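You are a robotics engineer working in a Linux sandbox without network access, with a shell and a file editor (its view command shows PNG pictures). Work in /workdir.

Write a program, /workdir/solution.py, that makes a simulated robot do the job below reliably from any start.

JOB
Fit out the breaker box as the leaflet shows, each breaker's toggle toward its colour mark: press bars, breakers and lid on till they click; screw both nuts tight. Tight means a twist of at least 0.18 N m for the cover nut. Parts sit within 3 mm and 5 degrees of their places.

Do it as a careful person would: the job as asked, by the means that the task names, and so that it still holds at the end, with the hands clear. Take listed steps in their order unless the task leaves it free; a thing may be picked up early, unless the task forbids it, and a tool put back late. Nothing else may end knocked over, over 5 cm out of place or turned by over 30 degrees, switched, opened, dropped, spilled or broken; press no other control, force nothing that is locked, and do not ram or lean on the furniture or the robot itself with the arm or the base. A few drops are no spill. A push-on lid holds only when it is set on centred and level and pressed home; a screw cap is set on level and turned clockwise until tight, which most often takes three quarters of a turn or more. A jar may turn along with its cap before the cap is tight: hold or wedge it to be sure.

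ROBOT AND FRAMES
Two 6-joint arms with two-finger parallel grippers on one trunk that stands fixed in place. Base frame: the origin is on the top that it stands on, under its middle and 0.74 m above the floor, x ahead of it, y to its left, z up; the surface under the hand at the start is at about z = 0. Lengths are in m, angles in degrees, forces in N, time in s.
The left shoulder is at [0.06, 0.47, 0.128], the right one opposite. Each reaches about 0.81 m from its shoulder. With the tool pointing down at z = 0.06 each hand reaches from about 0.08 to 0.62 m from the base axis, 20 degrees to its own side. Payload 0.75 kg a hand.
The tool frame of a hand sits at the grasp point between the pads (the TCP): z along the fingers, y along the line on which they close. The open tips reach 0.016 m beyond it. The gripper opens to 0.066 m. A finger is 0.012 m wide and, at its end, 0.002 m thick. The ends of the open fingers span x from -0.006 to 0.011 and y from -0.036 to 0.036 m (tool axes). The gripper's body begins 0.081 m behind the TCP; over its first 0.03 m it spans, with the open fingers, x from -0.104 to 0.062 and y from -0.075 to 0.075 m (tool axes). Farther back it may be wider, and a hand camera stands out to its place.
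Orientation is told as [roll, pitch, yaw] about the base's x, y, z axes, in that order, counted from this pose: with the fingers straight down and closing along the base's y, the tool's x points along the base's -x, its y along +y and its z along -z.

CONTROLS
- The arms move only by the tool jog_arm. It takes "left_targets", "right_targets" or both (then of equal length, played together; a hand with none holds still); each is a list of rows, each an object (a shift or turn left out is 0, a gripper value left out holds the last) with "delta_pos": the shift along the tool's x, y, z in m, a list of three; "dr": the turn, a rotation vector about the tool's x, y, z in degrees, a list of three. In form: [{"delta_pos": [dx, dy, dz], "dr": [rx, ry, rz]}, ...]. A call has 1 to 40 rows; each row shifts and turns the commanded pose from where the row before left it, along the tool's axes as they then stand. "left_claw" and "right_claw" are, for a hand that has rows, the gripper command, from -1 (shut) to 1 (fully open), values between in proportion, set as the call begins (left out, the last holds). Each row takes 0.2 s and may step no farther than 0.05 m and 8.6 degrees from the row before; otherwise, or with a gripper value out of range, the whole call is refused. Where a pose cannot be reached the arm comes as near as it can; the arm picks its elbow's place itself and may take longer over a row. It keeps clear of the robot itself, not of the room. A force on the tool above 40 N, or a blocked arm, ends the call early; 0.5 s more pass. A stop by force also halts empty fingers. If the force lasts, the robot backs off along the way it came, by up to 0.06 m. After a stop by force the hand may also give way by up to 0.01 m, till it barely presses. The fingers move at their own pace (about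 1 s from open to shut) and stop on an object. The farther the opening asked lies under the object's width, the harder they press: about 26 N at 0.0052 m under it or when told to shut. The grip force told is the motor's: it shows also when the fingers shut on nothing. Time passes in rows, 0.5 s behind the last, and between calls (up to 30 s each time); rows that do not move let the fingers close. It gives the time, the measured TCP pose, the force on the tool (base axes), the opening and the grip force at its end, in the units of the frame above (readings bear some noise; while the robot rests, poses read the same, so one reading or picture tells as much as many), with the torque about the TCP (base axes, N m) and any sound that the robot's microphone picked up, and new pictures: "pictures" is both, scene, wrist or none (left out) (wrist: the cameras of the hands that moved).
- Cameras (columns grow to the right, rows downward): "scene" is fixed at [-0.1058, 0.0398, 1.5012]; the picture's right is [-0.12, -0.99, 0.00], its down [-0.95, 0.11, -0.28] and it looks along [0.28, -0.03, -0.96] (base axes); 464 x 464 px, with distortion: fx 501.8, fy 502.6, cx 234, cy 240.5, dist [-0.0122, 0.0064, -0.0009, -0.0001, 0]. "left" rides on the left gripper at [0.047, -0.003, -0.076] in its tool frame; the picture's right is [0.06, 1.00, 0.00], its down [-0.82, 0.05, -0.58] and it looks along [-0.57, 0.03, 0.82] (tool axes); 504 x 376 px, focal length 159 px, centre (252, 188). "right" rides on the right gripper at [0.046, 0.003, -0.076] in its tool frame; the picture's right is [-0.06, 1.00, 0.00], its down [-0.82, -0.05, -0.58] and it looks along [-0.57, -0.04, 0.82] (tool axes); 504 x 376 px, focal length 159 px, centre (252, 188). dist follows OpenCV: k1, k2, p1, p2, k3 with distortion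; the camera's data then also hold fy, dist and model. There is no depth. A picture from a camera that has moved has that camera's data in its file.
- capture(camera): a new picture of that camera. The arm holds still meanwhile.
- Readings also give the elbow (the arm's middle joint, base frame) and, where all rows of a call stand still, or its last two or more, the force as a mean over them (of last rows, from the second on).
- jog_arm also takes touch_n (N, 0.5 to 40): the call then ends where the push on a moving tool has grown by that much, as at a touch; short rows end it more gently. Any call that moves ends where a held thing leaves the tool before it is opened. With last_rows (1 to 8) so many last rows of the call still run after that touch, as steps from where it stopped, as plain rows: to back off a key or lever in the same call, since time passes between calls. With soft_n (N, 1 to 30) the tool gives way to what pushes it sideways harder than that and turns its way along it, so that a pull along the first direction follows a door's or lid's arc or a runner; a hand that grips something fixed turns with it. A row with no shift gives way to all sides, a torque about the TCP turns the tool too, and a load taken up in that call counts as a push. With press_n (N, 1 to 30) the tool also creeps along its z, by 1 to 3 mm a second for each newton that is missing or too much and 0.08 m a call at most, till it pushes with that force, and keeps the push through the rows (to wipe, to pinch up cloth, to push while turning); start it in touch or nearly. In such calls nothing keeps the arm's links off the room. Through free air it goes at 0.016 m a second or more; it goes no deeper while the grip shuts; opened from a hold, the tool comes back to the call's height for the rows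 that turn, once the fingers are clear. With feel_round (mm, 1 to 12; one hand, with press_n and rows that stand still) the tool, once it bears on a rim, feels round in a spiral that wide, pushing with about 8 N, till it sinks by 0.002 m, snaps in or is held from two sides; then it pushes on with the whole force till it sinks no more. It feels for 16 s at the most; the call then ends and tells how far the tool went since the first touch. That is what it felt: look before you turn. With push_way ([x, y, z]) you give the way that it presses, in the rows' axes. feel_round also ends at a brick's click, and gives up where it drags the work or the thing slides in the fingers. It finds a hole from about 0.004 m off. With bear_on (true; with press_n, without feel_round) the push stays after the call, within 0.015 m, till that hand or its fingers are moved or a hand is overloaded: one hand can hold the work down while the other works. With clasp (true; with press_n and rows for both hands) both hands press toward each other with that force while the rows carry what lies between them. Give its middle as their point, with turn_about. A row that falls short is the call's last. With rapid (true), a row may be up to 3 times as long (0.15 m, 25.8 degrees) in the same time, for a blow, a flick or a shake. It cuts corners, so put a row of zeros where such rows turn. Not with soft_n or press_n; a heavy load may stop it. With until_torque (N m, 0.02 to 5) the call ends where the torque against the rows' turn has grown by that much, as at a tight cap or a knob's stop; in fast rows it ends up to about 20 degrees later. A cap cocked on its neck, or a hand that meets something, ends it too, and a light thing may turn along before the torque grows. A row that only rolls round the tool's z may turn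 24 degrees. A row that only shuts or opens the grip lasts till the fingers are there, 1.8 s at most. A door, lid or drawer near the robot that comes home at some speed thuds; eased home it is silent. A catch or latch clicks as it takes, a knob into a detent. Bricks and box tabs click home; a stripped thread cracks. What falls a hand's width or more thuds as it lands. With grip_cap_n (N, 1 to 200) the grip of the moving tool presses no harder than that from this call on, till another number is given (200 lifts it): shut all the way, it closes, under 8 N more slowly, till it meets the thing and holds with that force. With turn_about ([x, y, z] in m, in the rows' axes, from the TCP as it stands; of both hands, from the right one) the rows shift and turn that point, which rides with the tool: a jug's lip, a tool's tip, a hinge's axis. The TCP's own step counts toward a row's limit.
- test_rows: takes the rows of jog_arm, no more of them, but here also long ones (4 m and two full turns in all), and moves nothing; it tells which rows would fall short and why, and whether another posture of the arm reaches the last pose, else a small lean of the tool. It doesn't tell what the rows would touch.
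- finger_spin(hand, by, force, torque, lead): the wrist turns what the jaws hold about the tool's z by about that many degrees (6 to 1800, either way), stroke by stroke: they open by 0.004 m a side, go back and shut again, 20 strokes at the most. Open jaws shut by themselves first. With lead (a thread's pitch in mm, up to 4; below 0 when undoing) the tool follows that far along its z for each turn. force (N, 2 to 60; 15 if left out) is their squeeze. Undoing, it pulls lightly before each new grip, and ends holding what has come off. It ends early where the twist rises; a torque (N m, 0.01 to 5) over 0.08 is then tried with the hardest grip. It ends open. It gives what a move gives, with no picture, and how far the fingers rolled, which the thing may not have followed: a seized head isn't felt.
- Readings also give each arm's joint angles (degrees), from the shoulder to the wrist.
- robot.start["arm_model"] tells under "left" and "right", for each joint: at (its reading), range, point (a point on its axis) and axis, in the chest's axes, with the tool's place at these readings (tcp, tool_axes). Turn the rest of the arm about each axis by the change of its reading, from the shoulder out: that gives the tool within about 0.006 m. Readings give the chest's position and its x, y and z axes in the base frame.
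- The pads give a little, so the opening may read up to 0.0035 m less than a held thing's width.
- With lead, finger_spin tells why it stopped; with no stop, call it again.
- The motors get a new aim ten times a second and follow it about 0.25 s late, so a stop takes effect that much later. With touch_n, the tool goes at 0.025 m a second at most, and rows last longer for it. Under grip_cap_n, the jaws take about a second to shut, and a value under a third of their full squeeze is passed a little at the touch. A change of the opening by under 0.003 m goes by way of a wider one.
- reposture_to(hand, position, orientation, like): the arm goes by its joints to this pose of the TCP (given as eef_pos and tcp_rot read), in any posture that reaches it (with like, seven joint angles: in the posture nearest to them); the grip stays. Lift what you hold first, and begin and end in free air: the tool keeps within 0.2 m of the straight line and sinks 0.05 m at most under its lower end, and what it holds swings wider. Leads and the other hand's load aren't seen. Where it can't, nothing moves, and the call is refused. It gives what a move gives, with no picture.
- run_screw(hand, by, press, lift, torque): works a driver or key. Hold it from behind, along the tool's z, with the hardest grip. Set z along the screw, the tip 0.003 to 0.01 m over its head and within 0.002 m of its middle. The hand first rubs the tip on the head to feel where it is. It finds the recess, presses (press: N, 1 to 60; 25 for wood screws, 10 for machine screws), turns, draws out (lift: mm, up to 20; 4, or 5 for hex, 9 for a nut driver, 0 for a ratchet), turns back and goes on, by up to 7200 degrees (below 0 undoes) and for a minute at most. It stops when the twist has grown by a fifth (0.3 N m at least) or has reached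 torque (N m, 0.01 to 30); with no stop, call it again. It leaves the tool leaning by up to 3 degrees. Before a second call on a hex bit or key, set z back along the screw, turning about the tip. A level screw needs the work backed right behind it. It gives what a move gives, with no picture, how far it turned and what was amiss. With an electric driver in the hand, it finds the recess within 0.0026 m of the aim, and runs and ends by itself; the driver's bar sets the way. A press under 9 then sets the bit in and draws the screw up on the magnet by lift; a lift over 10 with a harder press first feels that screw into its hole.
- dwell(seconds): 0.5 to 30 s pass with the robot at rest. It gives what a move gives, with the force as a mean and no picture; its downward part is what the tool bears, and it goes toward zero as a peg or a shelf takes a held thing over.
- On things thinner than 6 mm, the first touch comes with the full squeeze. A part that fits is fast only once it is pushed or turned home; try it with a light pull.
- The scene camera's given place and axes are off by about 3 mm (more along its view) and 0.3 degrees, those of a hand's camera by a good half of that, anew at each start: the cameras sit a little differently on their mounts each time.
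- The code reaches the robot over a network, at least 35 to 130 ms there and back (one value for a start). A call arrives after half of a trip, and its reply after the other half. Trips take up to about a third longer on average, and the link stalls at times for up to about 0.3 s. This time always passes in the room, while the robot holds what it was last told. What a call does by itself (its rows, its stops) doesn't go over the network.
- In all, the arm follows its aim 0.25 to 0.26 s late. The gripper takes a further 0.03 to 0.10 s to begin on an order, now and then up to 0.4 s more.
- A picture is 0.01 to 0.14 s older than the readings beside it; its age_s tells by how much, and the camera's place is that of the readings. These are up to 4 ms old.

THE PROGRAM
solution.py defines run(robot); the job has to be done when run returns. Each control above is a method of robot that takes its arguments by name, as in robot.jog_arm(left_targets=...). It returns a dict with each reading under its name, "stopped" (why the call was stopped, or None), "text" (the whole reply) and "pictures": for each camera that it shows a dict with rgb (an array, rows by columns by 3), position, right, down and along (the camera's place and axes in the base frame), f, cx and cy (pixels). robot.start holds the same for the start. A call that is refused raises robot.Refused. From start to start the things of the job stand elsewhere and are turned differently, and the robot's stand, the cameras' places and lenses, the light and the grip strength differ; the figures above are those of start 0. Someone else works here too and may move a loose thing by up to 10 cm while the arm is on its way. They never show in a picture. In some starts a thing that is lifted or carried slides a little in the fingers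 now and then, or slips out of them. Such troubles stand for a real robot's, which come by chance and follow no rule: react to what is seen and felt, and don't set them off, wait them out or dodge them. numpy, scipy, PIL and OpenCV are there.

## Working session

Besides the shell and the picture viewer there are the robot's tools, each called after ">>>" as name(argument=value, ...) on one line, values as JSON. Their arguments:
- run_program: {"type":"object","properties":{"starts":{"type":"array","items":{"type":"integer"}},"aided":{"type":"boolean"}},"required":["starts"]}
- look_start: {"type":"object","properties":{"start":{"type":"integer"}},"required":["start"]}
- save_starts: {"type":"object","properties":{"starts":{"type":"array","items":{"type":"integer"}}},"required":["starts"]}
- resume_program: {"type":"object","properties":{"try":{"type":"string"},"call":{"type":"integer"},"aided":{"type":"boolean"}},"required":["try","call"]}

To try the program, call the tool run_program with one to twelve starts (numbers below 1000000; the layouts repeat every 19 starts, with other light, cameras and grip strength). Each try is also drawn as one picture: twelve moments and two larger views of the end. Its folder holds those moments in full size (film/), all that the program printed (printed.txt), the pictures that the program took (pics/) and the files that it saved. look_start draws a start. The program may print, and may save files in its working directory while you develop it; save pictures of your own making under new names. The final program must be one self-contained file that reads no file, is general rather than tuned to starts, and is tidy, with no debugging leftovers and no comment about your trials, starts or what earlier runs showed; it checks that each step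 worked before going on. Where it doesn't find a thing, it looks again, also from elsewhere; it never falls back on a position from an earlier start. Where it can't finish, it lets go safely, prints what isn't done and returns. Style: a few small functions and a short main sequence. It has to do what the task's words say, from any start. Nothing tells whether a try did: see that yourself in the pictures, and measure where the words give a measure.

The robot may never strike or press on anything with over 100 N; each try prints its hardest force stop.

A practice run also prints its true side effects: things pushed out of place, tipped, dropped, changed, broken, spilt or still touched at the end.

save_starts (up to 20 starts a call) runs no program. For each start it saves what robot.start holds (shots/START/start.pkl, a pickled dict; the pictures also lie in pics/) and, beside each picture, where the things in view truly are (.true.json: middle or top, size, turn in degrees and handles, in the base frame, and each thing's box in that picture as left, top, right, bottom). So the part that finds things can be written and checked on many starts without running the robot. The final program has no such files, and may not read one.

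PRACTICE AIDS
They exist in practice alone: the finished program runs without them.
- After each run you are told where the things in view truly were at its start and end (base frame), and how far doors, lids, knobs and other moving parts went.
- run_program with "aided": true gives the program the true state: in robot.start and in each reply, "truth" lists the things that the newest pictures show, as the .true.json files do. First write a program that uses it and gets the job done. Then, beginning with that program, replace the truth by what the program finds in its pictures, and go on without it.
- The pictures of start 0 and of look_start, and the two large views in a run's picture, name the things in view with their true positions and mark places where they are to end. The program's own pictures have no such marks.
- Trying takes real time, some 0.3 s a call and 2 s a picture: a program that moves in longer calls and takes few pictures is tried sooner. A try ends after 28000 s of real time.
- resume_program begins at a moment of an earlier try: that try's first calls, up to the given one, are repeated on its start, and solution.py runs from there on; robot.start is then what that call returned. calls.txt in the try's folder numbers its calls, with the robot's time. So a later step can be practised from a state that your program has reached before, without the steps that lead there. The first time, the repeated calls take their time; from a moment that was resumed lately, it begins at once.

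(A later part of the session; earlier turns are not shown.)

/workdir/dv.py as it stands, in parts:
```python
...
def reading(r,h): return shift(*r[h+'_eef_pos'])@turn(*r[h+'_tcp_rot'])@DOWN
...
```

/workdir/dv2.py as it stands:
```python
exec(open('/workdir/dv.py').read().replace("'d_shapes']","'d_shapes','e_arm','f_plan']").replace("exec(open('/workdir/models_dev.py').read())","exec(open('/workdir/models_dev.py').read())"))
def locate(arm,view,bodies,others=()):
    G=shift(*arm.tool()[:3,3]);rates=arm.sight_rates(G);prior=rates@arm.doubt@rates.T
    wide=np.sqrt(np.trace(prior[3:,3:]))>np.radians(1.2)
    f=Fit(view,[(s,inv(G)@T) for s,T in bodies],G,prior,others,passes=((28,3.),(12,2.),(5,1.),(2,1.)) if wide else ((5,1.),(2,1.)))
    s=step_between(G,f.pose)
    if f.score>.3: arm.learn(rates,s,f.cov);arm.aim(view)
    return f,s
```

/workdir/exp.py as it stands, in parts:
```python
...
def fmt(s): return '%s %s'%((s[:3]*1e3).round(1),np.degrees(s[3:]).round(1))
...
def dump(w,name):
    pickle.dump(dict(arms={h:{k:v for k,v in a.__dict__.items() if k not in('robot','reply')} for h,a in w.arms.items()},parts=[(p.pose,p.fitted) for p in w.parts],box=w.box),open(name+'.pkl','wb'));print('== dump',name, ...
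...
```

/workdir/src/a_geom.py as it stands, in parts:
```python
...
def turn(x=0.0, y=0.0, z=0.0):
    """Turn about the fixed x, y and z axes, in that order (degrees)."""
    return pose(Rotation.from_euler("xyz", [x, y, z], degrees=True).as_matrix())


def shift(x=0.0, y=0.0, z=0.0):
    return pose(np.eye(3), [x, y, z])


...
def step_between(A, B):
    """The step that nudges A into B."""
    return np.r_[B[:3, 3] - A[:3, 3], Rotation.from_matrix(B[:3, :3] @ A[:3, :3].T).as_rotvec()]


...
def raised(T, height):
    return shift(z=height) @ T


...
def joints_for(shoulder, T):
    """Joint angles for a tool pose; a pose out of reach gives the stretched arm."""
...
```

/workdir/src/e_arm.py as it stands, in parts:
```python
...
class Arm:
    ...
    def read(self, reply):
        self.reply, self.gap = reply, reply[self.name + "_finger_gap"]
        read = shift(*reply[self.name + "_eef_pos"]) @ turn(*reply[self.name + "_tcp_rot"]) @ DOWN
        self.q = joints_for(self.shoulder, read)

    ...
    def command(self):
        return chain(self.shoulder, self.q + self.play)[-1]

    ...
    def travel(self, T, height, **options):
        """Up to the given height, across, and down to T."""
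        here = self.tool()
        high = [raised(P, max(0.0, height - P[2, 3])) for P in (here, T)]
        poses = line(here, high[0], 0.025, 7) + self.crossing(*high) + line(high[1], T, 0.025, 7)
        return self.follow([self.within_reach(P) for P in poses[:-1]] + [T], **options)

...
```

View /workdir/runs/010_start0/film.png

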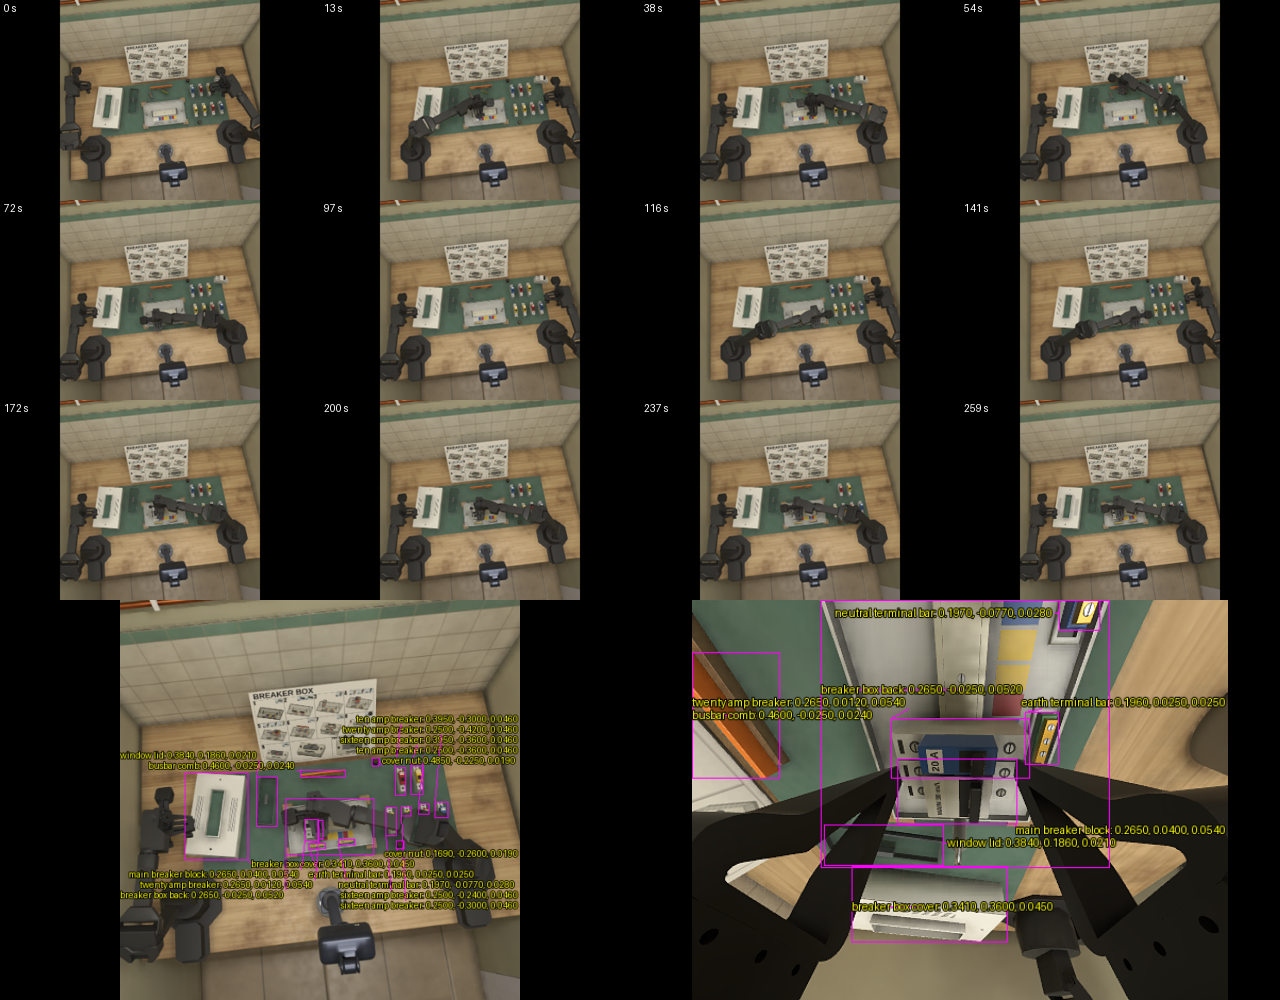

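```bash
cd /workdir && cat > solution.py <<'EOF'
exec(open('/workdir/exp.py').read())
def run(robot):
    t0=time.time();print('begin',t0%10000)
    R=Arm(robot,'right');L=Arm(robot,'left');log=[]
    L.travel(shift(.25,.45,.2)@DOWN,.2);r=R.travel(shift(.25,-.45,.2)@DOWN,.2,pictures='scene',claw=-1.)
    c=[t for t in r['truth'] if t['name']=='busbar comb'][0]['centre'];B=shift(c[0]-.195,c[1],.009)
    for k,P in enumerate([B@shift(.055,-.09,.02)@turn(z=90)@DOWN,B@shift(.05,.04,.02)@turn(z=90)@turn(y=-25)@DOWN]):
        R.travel(raised(P,.018),.15);cmd=R.command()
        for d in [(0,0,-3)]*12+[(0,0,3)]*10+[(3,0,0)]*2+[(-3,0,0)]*3+[(0,3,0)]*2+[(0,-3,0)]*3:
            new=shift(*MM*np.array(d))@cmd;D=inv(cmd)@new;cmd=new
            r=robot.jog_arm(right_targets=[dict(delta_pos=D[:3,3].tolist())]+[{}]*2);R.read(r)
            log.append((k,d,cmd,R.q,r['right_ft_force'],r['right_torque']));print(k,d,fmt(step_between(cmd,reading(r,'right'))),r['right_ft_force'],r['right_torque'],r['stopped'] or '')
            if r['stopped']: break
        R.play=joints_for(R.shoulder,cmd)-R.q
    pickle.dump(log,open('log.pkl','wb'));print('real',time.time()-t0,time.time()%10000,r['clock'])
EOF
```

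```text
(no output)
```

>>> run_program(starts=[0,1,2,3], aided=true)

```text
start 0: the program ran to its end; ended at 92 s after 68 calls; force stops 0; side effects: dist base is still touched; picture: runs/011_start0/film.png
truly, at the start (base frame, m): busbar comb middle [0.46, -0.025, 0.024], turned -90.0 degrees; breaker box cover middle [0.341, 0.36, 0.045], turned -10.0 degrees; earth terminal bar middle [0.416, -0.047, 0.021], turned -117.0 degrees; neutral terminal bar middle [0.405, 0.057, 0.021], turned 18.0 degrees; main breaker block middle [0.459, -0.467, 0.043], turned -11.0 degrees; twenty amp breaker middle [0.395, -0.24, 0.046], turned -90.0 degrees; ten amp breaker middle [0.25, -0.36, 0.046], turned -90.0 degrees; sixteen amp breaker middle [0.25, -0.24, 0.046], turned -90.0 degrees; sixteen amp breaker middle [0.395, -0.36, 0.046], turned -90.0 degrees; twenty amp breaker middle [0.25, -0.42, 0.046], turned -90.0 degrees; ten amp breaker middle [0.395, -0.3, 0.046], turned -90.0 degrees; sixteen amp breaker middle [0.25, -0.3, 0.046], turned -90.0 degrees; cover nut middle [0.485, -0.225, 0.019], turned -66.0 degrees; cover nut middle [0.169, -0.26, 0.019], turned 153.0 degrees; window lid middle [0.384, 0.186, 0.021], turned -9.0 degrees; breaker box back middle [0.265, -0.025, 0.052], turned -90.0 degrees
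truly, at the end (base frame, m): busbar comb middle [0.46, -0.025, 0.024], turned -90.0 degrees; breaker box cover middle [0.341, 0.36, 0.045], turned -10.0 degrees; neutral terminal bar middle [0.405, 0.057, 0.021], turned 18.0 degrees; main breaker block middle [0.459, -0.467, 0.043], turned -11.0 degrees; twenty amp breaker middle [0.395, -0.24, 0.046], turned -90.0 degrees; sixteen amp breaker middle [0.25, -0.24, 0.046], turned -90.0 degrees; sixteen amp breaker middle [0.395, -0.36, 0.046], turned -90.0 degrees; ten amp breaker middle [0.395, -0.3, 0.046], turned -90.0 degrees; sixteen amp breaker middle [0.25, -0.3, 0.046], turned -90.0 degrees; cover nut middle [0.485, -0.225, 0.019], turned -66.0 degrees; cover nut middle [0.169, -0.26, 0.019], turned 153.0 degrees; window lid middle [0.384, 0.186, 0.021], turned -9.0 degrees; breaker box work board middle [0.325, -0.025, 0.01], turned -90.0 degrees; breaker box back middle [0.265, -0.026, 0.052], turned -90.0 degrees; breaker box leaflet middle [0.62, -0.019, 0.133], turned -90.0 degrees
0.03, 0.03] 
1 (0, 0, -3) [1.1 2.4 2.5] [ 0.3 -0.3 -0. ] [1.9, 1.9, 3.7] [-0.14, 0.06, 0.08] 
1 (0, 0, -3) [1.3 2.4 2.9] [ 0.3 -0.3 -0.1] [1.4, 2.2, 2.6] [-0.12, 0.09, 0.02] 
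1 (0, 0, -3) [0.8 2.5 3.3] [ 0.5 -0.3 -0. ] [-0.4, -0.5, 6.1] [-0.19, 0.08, 0.03] 
1 (0, 0, -3) [1.3 3.4 6. ] [ 0.8 -0.4 -0.2] [0.4, -1.5, 9.8] [-0.22, 0.1, 0.08] 
1 (0, 0, -3) [1.4 3.9 9. ] [ 1.  -0.4 -0.3] [0.5, -2.4, 15.0] [-0.31, 0.14, 0.07] 
1 (0, 0, -3) [ 1.4  3.9 12.2] [ 1.2 -0.4 -0.3] [-0.4, -4.1, 18.3] [-0.37, 0.21, 0.06] 
1 (0, 0, -3) [ 1.9  4.7 15.1] [ 1.5 -0.4 -0.3] [-2.6, -4.9, 19.5] [-0.38, 0.2, 0.03] 
1 (0, 0, -3) [ 2.1  5.1 18.1] [ 1.6 -0.5 -0.4] [-3.5, -7.6, 18.2] [-0.33, 0.2, 0.03] 
1 (0, 0, -3) [ 2.2  6.  21.1] [ 1.9 -0.7 -0.4] [-2.7, -8.8, 22.3] [-0.34, 0.2, 0.06] 
1 (0, 0, 3) [ 2.2  6.  18.1] [ 2.  -0.8 -0.4] [-3.5, -7.0, 18.0] [-0.14, 0.12, 0.0] 
1 (0, 0, 3) [ 2.2  6.  15.1] [ 1.9 -0.8 -0.3] [-3.3, -6.2, 13.7] [0.06, -0.01, -0.1] 
1 (0, 0, 3) [ 2.3  6.  12.1] [ 1.9 -0.8 -0.3] [-2.2, -3.3, 10.3] [0.14, -0.07, -0.12] 
1 (0, 0, 3) [2.1 5.5 9.1] [ 1.7 -0.7 -0.3] [-1.6, -2.5, 8.7] [0.23, -0.07, -0.08] 
1 (0, 0, 3) [1.7 4.5 6.1] [ 1.4 -0.5 -0.2] [-1.0, -0.5, 5.9] [0.23, -0.09, -0.1] 
1 (0, 0, 3) [1.5 4.  3.2] [ 1.2 -0.4 -0.1] [0.4, 1.6, 4.6] [0.25, -0.13, -0.05] 
1 (0, 0, 3) [1.2 3.  0.2] [ 0.8 -0.3 -0.2] [-0.3, -1.2, 3.0] [0.21, -0.15, -0.04] 
1 (0, 0, 3) [ 0.5  2.5 -2.8] [ 0.6  0.  -0.2] [-0.1, 0.5, 2.4] [0.21, -0.08, -0.06] 
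1 (0, 0, 3) [ 0.2  1.6 -5.7] [ 0.3  0.1 -0.3] [1.6, 3.1, 2.5] [0.19, -0.1, -0.04] 
1 (0, 0, 3) [-0.5  0.3 -8.8] [-0.2  0.4 -0.1] [-1.5, -1.6, 0.4] [0.2, -0.09, -0.06] 
1 (3, 0, 0) [-3.4 -0.2 -8. ] [-0.4  0.5 -0. ] [-4.1, -6.4, -1.5] [0.11, -0.04, -0.05] 
1 (3, 0, 0) [-2.5 -0.8 -6.1] [-0.3  0.5 -0.2] [-4.8, -7.2, -0.2] [0.14, -0.1, -0.03] 
1 (-3, 0, 0) [ 0.3 -0.3 -6. ] [-0.3  0.4 -0.2] [0.6, -0.1, 1.6] [-0.14, 0.08, 0.07] 
1 (-3, 0, 0) [ 1.3  0.4 -6.9] [-0.2  0.3 -0.1] [3.5, 3.8, 0.5] [-0.11, 0.12, 0.07] 
1 (-3, 0, 0) [ 0.8  0.5 -8.9] [-0.5  0.5 -0. ] [4.1, 5.8, 2.0] [-0.15, 0.1, 0.02] 
1 (0, 3, 0) [ 0.1 -1.7 -8.6] [-0.5  0.5 -0.1] [-2.0, -4.7, -1.2] [0.04, -0.03, 0.0] 
1 (0, 3, 0) [-1.  -1.3 -5.8] [-0.3  0.3 -0.2] [-4.1, -7.3, -0.5] [0.12, -0.06, -0.04] 
1 (0, -3, 0) [-0.9  1.8 -5.7] [-0.3  0.3 -0.2] [-0.5, -0.6, 1.7] [0.0, 0.0, 0.01] 
1 (0, -3, 0) [-0.7  2.4 -7.9] [-0.5  0.4 -0. ] [2.3, 5.2, 0.5] [-0.1, 0.05, 0.06] 
1 (0, -3, 0) [-1.2  4.5 -9.1] [-0.2  0.5 -0.1] [4.4, 9.7, 1.9] [-0.15, 0.1, 0.08] 
real 137.62128472328186 4193.623359918594 92.0

start 1: the program ran to its end; ended at 90 s after 68 calls; force stops 0; side effects: dist base is still touched; picture: runs/011_start1/film.png
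truly, at the start (base frame, m): busbar comb middle [0.51, -0.075, 0.024], turned -90.0 degrees; breaker box cover middle [0.302, 0.326, 0.045], turned 27.0 degrees; earth terminal bar middle [0.453, -0.103, 0.021], turned -134.0 degrees; neutral terminal bar middle [0.482, -0.029, 0.021], turned -78.0 degrees; main breaker block middle [0.335, -0.622, 0.037], turned 48.0 degrees; twenty amp breaker middle [0.445, -0.29, 0.046], turned -90.0 degrees; ten amp breaker middle [0.3, -0.41, 0.046], turned -90.0 degrees; sixteen amp breaker middle [0.3, -0.29, 0.046], turned -90.0 degrees; sixteen amp breaker middle [0.445, -0.41, 0.046], turned -90.0 degrees; twenty amp breaker middle [0.3, -0.47, 0.046], turned -90.0 degrees; ten amp breaker middle [0.445, -0.35, 0.046], turned -90.0 degrees; sixteen amp breaker middle [0.3, -0.35, 0.046], turned -90.0 degrees; cover nut middle [0.494, 0.131, 0.019], turned 61.0 degrees; cover nut middle [0.47, -0.25, 0.019], turned 132.0 degrees; window lid middle [0.375, 0.137, 0.021], turned 0.0 degrees; breaker box back middle [0.315, -0.075, 0.052], turned -90.0 degrees
truly, at the end (base frame, m): busbar comb middle [0.51, -0.075, 0.024], turned -90.0 degrees; breaker box cover middle [0.302, 0.326, 0.045], turned 27.0 degrees; earth terminal bar middle [0.453, -0.103, 0.021], turned -134.0 degrees; neutral terminal bar middle [0.482, -0.029, 0.021], turned -78.0 degrees; main breaker block middle [0.335, -0.622, 0.037], turned 48.0 degrees; twenty amp breaker middle [0.445, -0.29, 0.046], turned -90.0 degrees; ten amp breaker middle [0.3, -0.41, 0.046], turned -90.0 degrees; sixteen amp breaker middle [0.3, -0.29, 0.046], turned -90.0 degrees; sixteen amp breaker middle [0.445, -0.41, 0.046], turned -90.0 degrees; twenty amp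 breaker middle [0.3, -0.47, 0.046], turned -90.0 degrees; ten amp breaker middle [0.445, -0.35, 0.046], turned -90.0 degrees; sixteen amp breaker middle [0.3, -0.35, 0.046], turned -90.0 degrees; cover nut middle [0.494, 0.131, 0.019], turned 62.0 degrees; cover nut middle [0.47, -0.25, 0.019], turned 132.0 degrees; window lid middle [0.375, 0.137, 0.021], turned 0.0 degrees; breaker box work board middle [0.375, -0.075, 0.01], turned -90.0 degrees
(0, 0, -3) [0.8 1.2 3.5] [ 0.3 -0.4  0.3] [-0.1, -1.3, 8.8] [-0.2, 0.19, 0.1] 
1 (0, 0, -3) [1.1 1.7 6.4] [ 0.6 -0.4  0.2] [0.3, -1.2, 13.9] [-0.29, 0.22, 0.09] 
1 (0, 0, -3) [1.5 2.2 9.4] [ 0.8 -0.5  0. ] [-0.2, -2.3, 17.3] [-0.33, 0.22, 0.1] 
1 (0, 0, -3) [ 1.8  2.8 12.2] [ 1.2 -0.6  0.1] [-2.3, -3.2, 19.7] [-0.34, 0.28, 0.07] 
1 (0, 0, -3) [ 1.8  2.8 15.1] [ 1.2 -0.6  0.1] [-2.8, -5.1, 23.1] [-0.37, 0.27, 0.12] 
1 (0, 0, -3) [ 2.7  3.7 18.1] [ 1.5 -0.8 -0.1] [-2.7, -4.8, 23.3] [-0.33, 0.29, 0.12] 
1 (0, 0, -3) [ 3.1  4.  21.3] [ 1.7 -1.  -0. ] [-4.0, -5.4, 24.8] [-0.4, 0.28, 0.07] 
1 (0, 0, -3) [ 3.5  4.5 24.3] [ 2.  -1.2 -0. ] [-4.6, -7.7, 27.0] [-0.37, 0.32, 0.09] 
1 (0, 0, -3) [ 3.6  5.2 27.4] [ 2.3 -1.3 -0.1] [-4.3, -7.3, 30.8] [-0.48, 0.31, 0.1] 
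1 (0, 0, 3) [ 3.7  5.1 24.4] [ 2.3 -1.3 -0.1] [-5.3, -7.7, 26.0] [-0.2, 0.18, 0.03] 
1 (0, 0, 3) [ 3.7  5.1 21.5] [ 2.3 -1.3 -0.2] [-8.6, -9.3, 20.1] [-0.03, 0.02, -0.04] 
1 (0, 0, 3) [ 3.8  5.1 18.5] [ 2.2 -1.3 -0.2] [-5.3, -4.0, 17.7] [0.13, -0.05, -0.1] 
1 (0, 0, 3) [ 3.8  5.  15.6] [ 2.1 -1.3 -0.2] [-2.7, -0.3, 12.6] [0.21, -0.1, -0.1] 
1 (0, 0, 3) [ 3.6  4.6 12.4] [ 1.8 -1.2 -0.2] [-2.6, 0.4, 10.3] [0.2, -0.14, -0.1] 
1 (0, 0, 3) [3.1 3.8 9.6] [ 1.4 -1.  -0.1] [-0.7, 1.3, 9.3] [0.22, -0.19, -0.09] 
1 (0, 0, 3) [2.7 2.9 6.6] [ 1.1 -0.8 -0. ] [-1.1, -0.7, 6.7] [0.22, -0.13, -0.11] 
1 (0, 0, 3) [2.  1.9 3.6] [ 0.8 -0.6 -0.1] [-1.9, 0.0, 6.3] [0.22, -0.13, -0.09] 
1 (0, 0, 3) [1.6 1.3 0.5] [ 0.5 -0.5 -0.1] [-1.2, -0.2, 5.9] [0.18, -0.12, -0.11] 
1 (0, 0, 3) [ 0.9  0.2 -2.6] [ 0.1 -0.3  0. ] [-1.5, -0.1, 4.2] [0.18, -0.14, -0.11] 
1 (3, 0, 0) [-2.5 -0.7 -2.5] [-0.2 -0.1  0.3] [-5.2, -5.6, 0.9] [0.13, -0.12, -0.07] 
1 (3, 0, 0) [-4.2 -0.6 -2.9] [-0.4  0.1  0.4] [-8.1, -6.3, 2.6] [0.11, -0.1, -0.11] 
1 (-3, 0, 0) [-1.  -0.5 -2.9] [-0.4  0.2  0.3] [-3.1, -3.0, 4.9] [-0.03, 0.05, -0.03] 
1 (-3, 0, 0) [ 2.  -0.4 -2.9] [-0.4  0.2  0.2] [0.8, -0.3, 7.0] [-0.14, 0.19, 0.12] 
1 (-3, 0, 0) [ 5.  -0.3 -2.8] [-0.2 -0.1 -0.1] [6.4, 3.9, 9.3] [-0.14, 0.17, 0.12] 
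1 (0, 3, 0) [ 5.  -3.2 -2.8] [-0.3 -0.1 -0.3] [0.4, -3.5, 5.3] [-0.06, 0.01, 0.0] 
1 (0, 3, 0) [ 3.9 -5.2 -2.5] [-0.4 -0.2 -0.2] [-2.0, -5.9, 3.1] [-0.02, 0.01, 0.02] 
1 (0, -3, 0) [ 3.5 -1.9 -2.6] [-0.4 -0.3 -0.2] [3.8, 1.5, 6.7] [-0.21, 0.03, 0.07] 
1 (0, -3, 0) [ 3.5  1.  -2.6] [-0.1 -0.2 -0.1] [6.5, 5.7, 8.5] [-0.16, 0.08, 0.1] 
1 (0, -3, 0) [ 2.1  2.2 -2.7] [ 0.1 -0.2 -0. ] [8.1, 9.6, 6.2] [-0.12, 0.06, 0.08] 
real 158.35493087768555 4217.88454580307 89.6

start 2: the program ran to its end; ended at 89 s after 68 calls; force stops 0; side effects: dist base is still touched; picture: runs/011_start2/film.png
truly, at the start (base frame, m): busbar comb middle [0.51, 0.025, 0.024], turned -90.0 degrees; breaker box cover middle [0.362, 0.44, 0.045], turned 177.0 degrees; earth terminal bar middle [0.482, -0.043, 0.021], turned 92.0 degrees; neutral terminal bar middle [0.532, 0.156, 0.021], turned -18.0 degrees; main breaker block middle [0.504, -0.408, 0.046], turned -43.0 degrees; twenty amp breaker middle [0.445, -0.19, 0.046], turned -90.0 degrees; ten amp breaker middle [0.3, -0.31, 0.046], turned -90.0 degrees; sixteen amp breaker middle [0.3, -0.19, 0.046], turned -90.0 degrees; sixteen amp breaker middle [0.445, -0.31, 0.046], turned -90.0 degrees; twenty amp breaker middle [0.3, -0.37, 0.046], turned -90.0 degrees; ten amp breaker middle [0.445, -0.25, 0.046], turned -90.0 degrees; sixteen amp breaker middle [0.3, -0.25, 0.046], turned -90.0 degrees; cover nut middle [0.507, 0.203, 0.019], turned -90.0 degrees; cover nut middle [0.48, -0.149, 0.019], turned 41.0 degrees; window lid middle [0.375, 0.237, 0.021], turned 0.0 degrees; breaker box back middle [0.315, 0.025, 0.052], turned -90.0 degrees
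truly, at the end (base frame, m): busbar comb middle [0.51, 0.025, 0.024], turned -90.0 degrees; breaker box cover middle [0.362, 0.44, 0.045], turned 177.0 degrees; earth terminal bar middle [0.482, -0.043, 0.021], turned 92.0 degrees; neutral terminal bar middle [0.532, 0.156, 0.021], turned -17.0 degrees; main breaker block middle [0.504, -0.408, 0.046], turned -43.0 degrees; twenty amp breaker middle [0.445, -0.19, 0.046], turned -90.0 degrees; sixteen amp breaker middle [0.3, -0.19, 0.046], turned -90.0 degrees; sixteen amp breaker middle [0.445, -0.31, 0.046], turned -90.0 degrees; ten amp breaker middle [0.445, -0.25, 0.046], turned -90.0 degrees; sixteen amp breaker middle [0.3, -0.25, 0.046], turned -90.0 degrees; cover nut middle [0.507, 0.203, 0.019], turned -89.0 degrees; cover nut middle [0.48, -0.149, 0.019], turned 41.0 degrees; window lid middle [0.375, 0.237, 0.021], turned 0.0 degrees; breaker box work board middle [0.375, 0.025, 0.01], turned -90.0 degrees; breaker box back middle [0.314, 0.024, 0.052], turned -90.0 degrees; breaker box leaflet middle [0.681, -0.077, 0.133], turned -90.0 degrees
9 -0.3  2.3] [ 0.2 -0.2 -0. ] [-1.8, -3.7, 6.8] [-0.16, 0.01, 0.01] 
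1 (0, 0, -3) [ 1.1 -0.   5.3] [ 0.4 -0.1  0. ] [0.8, -1.5, 11.4] [-0.34, 0.13, 0.08] 
1 (0, 0, -3) [ 1.2 -0.   8.2] [ 0.5 -0.1 -0.1] [1.5, -1.7, 15.9] [-0.46, 0.21, 0.04] 
1 (0, 0, -3) [ 1.6  1.  11.4] [ 0.8 -0.1 -0.1] [0.3, -3.4, 18.1] [-0.52, 0.21, 0.07] 
1 (0, 0, -3) [ 1.8  1.4 14.3] [ 1.  -0.2 -0.2] [-1.0, -3.2, 18.5] [-0.52, 0.21, 0.04] 
1 (0, 0, -3) [ 2.2  1.9 17.5] [ 1.2 -0.3 -0.2] [-1.5, -5.6, 18.8] [-0.42, 0.21, 0.04] 
1 (0, 0, -3) [ 2.2  2.  20.4] [ 1.4 -0.4 -0.3] [-0.5, -5.4, 21.8] [-0.53, 0.24, 0.08] 
1 (0, 0, -3) [ 2.6  2.7 23.2] [ 1.6 -0.6 -0.1] [-4.1, -9.0, 20.3] [-0.5, 0.22, 0.05] 
1 (0, 0, -3) [ 3.2  3.5 26.4] [ 1.9 -0.7 -0.3] [-4.8, -10.7, 21.8] [-0.5, 0.22, 0.07] 
1 (0, 0, 3) [ 3.2  3.5 23.3] [ 1.9 -0.7 -0.3] [-2.0, -8.1, 21.9] [-0.46, 0.18, 0.03] 
1 (0, 0, 3) [ 3.2  3.5 20.4] [ 1.9 -0.7 -0.3] [-4.1, -10.1, 18.6] [-0.19, 0.1, -0.03] 
1 (0, 0, 3) [ 3.2  3.5 17.4] [ 1.9 -0.8 -0.2] [-4.2, -8.1, 14.1] [0.06, -0.04, -0.07] 
1 (0, 0, 3) [ 3.2  3.5 14.5] [ 1.7 -0.7 -0.2] [-5.1, -7.9, 10.4] [0.1, -0.06, -0.11] 
1 (0, 0, 3) [ 3.2  3.6 11.5] [ 1.6 -0.7 -0.2] [-2.3, -4.2, 9.6] [0.19, -0.12, -0.03] 
1 (0, 0, 3) [2.8 3.  8.5] [ 1.4 -0.6 -0.1] [-2.3, -4.4, 6.4] [0.24, -0.13, -0.09] 
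1 (0, 0, 3) [2.  2.6 5.4] [ 1.2 -0.4 -0.1] [-2.3, -3.3, 4.7] [0.25, -0.16, -0.06] 
1 (0, 0, 3) [1.1 1.1 2.4] [ 0.6 -0.1 -0. ] [-3.8, -6.9, 3.2] [0.21, -0.14, -0.07] 
1 (0, 0, 3) [ 0.4  0.3 -0.6] [0.2 0.  0.1] [-5.7, -8.8, 0.7] [0.18, -0.15, -0.06] 
1 (0, 0, 3) [ 0.2 -0.3 -3.5] [0.  0.1 0. ] [-3.8, -7.7, 1.3] [0.2, -0.09, -0.04] 
1 (3, 0, 0) [-3.  -0.4 -3.5] [-0.2  0.3  0.2] [-7.0, -9.6, -0.2] [0.12, -0.12, -0.08] 
1 (3, 0, 0) [-3.6  0.6 -3.2] [-0.1  0.3  0.1] [-7.3, -9.1, 2.5] [0.1, -0.13, -0.09] 
1 (-3, 0, 0) [-0.5  0.7 -3.2] [-0.1  0.3  0.1] [-2.5, -3.7, 3.7] [0.0, 0.02, 0.0] 
1 (-3, 0, 0) [ 2.6  0.9 -3.3] [0.  0.1 0. ] [6.0, 5.2, 10.2] [-0.25, 0.12, 0.07] 
1 (-3, 0, 0) [ 5.4  0.7 -3.2] [ 0.3 -0.2 -0.2] [9.0, 9.7, 7.2] [-0.15, 0.06, 0.08] 
1 (0, 3, 0) [ 4.4 -2.6 -3.6] [ 0.1 -0.1 -0.2] [-2.1, -6.6, 2.4] [0.17, -0.1, -0.05] 
1 (0, 3, 0) [ 1.5 -2.5 -3.3] [-0.1  0.  -0.1] [-6.2, -10.8, 1.9] [0.15, -0.1, -0.08] 
1 (0, -3, 0) [ 1.5  0.6 -3.3] [-0.1  0.1 -0.1] [2.4, 2.5, 5.5] [-0.24, 0.05, 0.07] 
1 (0, -3, 0) [ 1.5  3.4 -3.3] [ 0.3  0.  -0.1] [8.0, 10.7, 7.9] [-0.16, 0.07, 0.04] 
1 (0, -3, 0) [ 0.9  4.1 -3.6] [ 0.4  0.  -0. ] [7.5, 13.5, 7.3] [-0.16, 0.02, 0.04] 
real 152.71907448768616 4210.925409555435 89.0

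start 3: the program ran to its end; ended at 95 s after 68 calls; force stops 0; side effects: dist base is still touched; picture: runs/011_start3/film.png
truly, at the start (base frame, m): busbar comb middle [0.51, 0.025, 0.024], turned -90.0 degrees; breaker box cover middle [0.369, 0.443, 0.045], turned -139.0 degrees; earth terminal bar middle [0.546, -0.241, 0.021], turned -22.0 degrees; neutral terminal bar middle [0.474, 0.15, 0.021], turned 83.0 degrees; main breaker block middle [0.202, -0.282, 0.046], turned 0.0 degrees; twenty amp breaker middle [0.445, -0.19, 0.046], turned -90.0 degrees; ten amp breaker middle [0.3, -0.31, 0.046], turned -90.0 degrees; sixteen amp breaker middle [0.3, -0.19, 0.046], turned -90.0 degrees; sixteen amp breaker middle [0.445, -0.31, 0.046], turned -90.0 degrees; twenty amp breaker middle [0.3, -0.37, 0.046], turned -90.0 degrees; ten amp breaker middle [0.445, -0.25, 0.046], turned -90.0 degrees; sixteen amp breaker middle [0.3, -0.25, 0.046], turned -90.0 degrees; cover nut middle [0.521, 0.229, 0.019], turned 174.0 degrees; cover nut middle [0.535, -0.351, 0.019], turned 43.0 degrees; window lid middle [0.375, 0.237, 0.021], turned 0.0 degrees; breaker box back middle [0.315, 0.025, 0.052], turned -90.0 degrees
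truly, at the end (base frame, m): busbar comb middle [0.51, 0.025, 0.024], turned -90.0 degrees; breaker box cover middle [0.369, 0.443, 0.045], turned -139.0 degrees; earth terminal bar middle [0.546, -0.241, 0.021], turned -22.0 degrees; neutral terminal bar middle [0.474, 0.15, 0.021], turned 83.0 degrees; main breaker block middle [0.202, -0.282, 0.046], turned 0.0 degrees; twenty amp breaker middle [0.445, -0.19, 0.046], turned -90.0 degrees; ten amp breaker middle [0.3, -0.31, 0.046], turned -90.0 degrees; sixteen amp breaker middle [0.3, -0.19, 0.046], turned -90.0 degrees; sixteen amp breaker middle [0.445, -0.31, 0.046], turned -90.0 degrees; twenty amp breaker middle [0.3, -0.37, 0.046], turned -90.0 degrees; ten amp breaker middle [0.445, -0.25, 0.046], turned -90.0 degrees; sixteen amp breaker middle [0.3, -0.25, 0.046], turned -90.0 degrees; cover nut middle [0.521, 0.229, 0.019], turned 174.0 degrees; cover nut middle [0.535, -0.351, 0.019], turned 43.0 degrees; window lid middle [0.375, 0.237, 0.021], turned 0.0 degrees; breaker box work board middle [0.375, 0.025, 0.01], turned -90.0 degrees
1.4  3.5] [ 0.2 -0.   0.1] [-1.9, -4.7, 7.4] [-0.17, -0.01, 0.03] 
1 (0, 0, -3) [-0.4  2.1  6.2] [ 0.5 -0.   0.1] [1.4, 0.0, 12.0] [-0.33, 0.14, 0.08] 
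1 (0, 0, -3) [-0.1  2.3  9.2] [ 0.6 -0.   0. ] [0.9, -1.1, 15.3] [-0.42, 0.21, 0.08] 
1 (0, 0, -3) [-0.   2.5 12.2] [ 0.7 -0.   0. ] [-0.3, -3.0, 15.2] [-0.42, 0.22, 0.05] 
1 (0, 0, -3) [ 0.1  2.4 15.1] [ 1.  -0.1 -0. ] [1.2, -2.0, 19.1] [-0.43, 0.19, 0.11] 
1 (0, 0, -3) [ 0.1  2.4 18.1] [ 1.1 -0.2 -0. ] [-0.7, -4.9, 20.6] [-0.51, 0.23, 0.08] 
1 (0, 0, -3) [ 0.4  3.2 21.4] [ 1.4 -0.3 -0.1] [-3.6, -8.3, 18.2] [-0.43, 0.27, 0.04] 
1 (0, 0, -3) [ 1.   3.8 24.3] [ 1.7 -0.5 -0.1] [-1.6, -5.6, 23.6] [-0.53, 0.27, 0.06] 
1 (0, 0, -3) [ 1.6  4.7 27.2] [ 2.  -0.6 -0.1] [-2.4, -7.2, 23.5] [-0.52, 0.25, 0.08] 
1 (0, 0, 3) [ 1.6  4.7 24.3] [ 2.  -0.6 -0.1] [-3.6, -8.2, 20.2] [-0.31, 0.11, 0.0] 
1 (0, 0, 3) [ 1.7  4.7 21.3] [ 2.  -0.6 -0.1] [-1.0, -4.0, 17.5] [-0.24, 0.18, 0.02] 
1 (0, 0, 3) [ 1.6  4.7 18.4] [ 2.  -0.6 -0.1] [-2.1, -5.4, 14.2] [0.04, -0.04, -0.04] 
1 (0, 0, 3) [ 1.6  4.7 15.5] [ 2.  -0.6 -0.1] [-2.1, -2.2, 10.9] [0.18, -0.12, -0.06] 
1 (0, 0, 3) [ 1.3  4.2 12.5] [ 1.8 -0.6 -0.1] [-2.3, -2.1, 8.8] [0.23, -0.14, -0.08] 
1 (0, 0, 3) [0.7 3.2 9.6] [ 1.5 -0.4 -0. ] [-1.4, -3.4, 7.7] [0.23, -0.12, -0.07] 
1 (0, 0, 3) [0.6 3.  6.6] [ 1.4 -0.4 -0. ] [2.1, 2.2, 7.3] [0.27, -0.16, -0.07] 
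1 (0, 0, 3) [-0.5  1.4  3.8] [ 0.8 -0.1  0.1] [-1.4, -3.7, 3.4] [0.22, -0.15, -0.05] 
1 (0, 0, 3) [-0.8  0.9  0.8] [ 0.6 -0.   0. ] [-1.5, -2.5, 3.5] [0.22, -0.12, -0.05] 
1 (0, 0, 3) [-1.6 -0.3 -2.2] [0.1 0.2 0.2] [-3.1, -4.7, 1.6] [0.23, -0.09, -0.11] 
1 (3, 0, 0) [-4.6 -0.3 -2.3] [-0.2  0.4  0.3] [-8.0, -9.5, 0.8] [0.12, -0.1, -0.09] 
1 (3, 0, 0) [-4.8  0.6 -2.4] [-0.1  0.5  0.4] [-7.7, -10.1, 1.3] [0.13, -0.08, -0.05] 
1 (-3, 0, 0) [-1.6  0.9 -2.5] [-0.1  0.4  0.2] [5.4, 6.3, 9.7] [-0.29, 0.14, 0.13] 
1 (-3, 0, 0) [ 1.4  0.9 -2.4] [0.1 0.2 0.2] [6.3, 7.4, 8.4] [-0.18, 0.12, 0.09] 
1 (-3, 0, 0) [ 4.3  0.8 -2.4] [ 0.4  0.1 -0. ] [9.4, 10.5, 7.6] [-0.16, 0.09, 0.07] 
1 (0, 3, 0) [ 3.4 -2.7 -2.6] [ 0.1  0.1 -0.2] [-3.4, -7.3, 1.8] [0.18, -0.08, -0.07] 
1 (0, 3, 0) [ 0.2 -2.3 -2.6] [-0.2  0.2 -0. ] [-6.6, -12.7, 1.5] [0.13, -0.06, -0.02] 
1 (0, -3, 0) [ 0.2  0.8 -2.6] [-0.2  0.2 -0. ] [4.5, 3.7, 5.3] [-0.22, 0.04, 0.1] 
1 (0, -3, 0) [ 0.2  3.5 -2.6] [ 0.4  0.1 -0. ] [9.2, 12.8, 8.0] [-0.15, 0.06, 0.07] 
1 (0, -3, 0) [-0.4  4.6 -2.4] [0.5 0.1 0.1] [9.2, 13.3, 6.0] [-0.09, 0.04, 0.07] 
real 164.5912048816681 4224.215975761414 95.1
```

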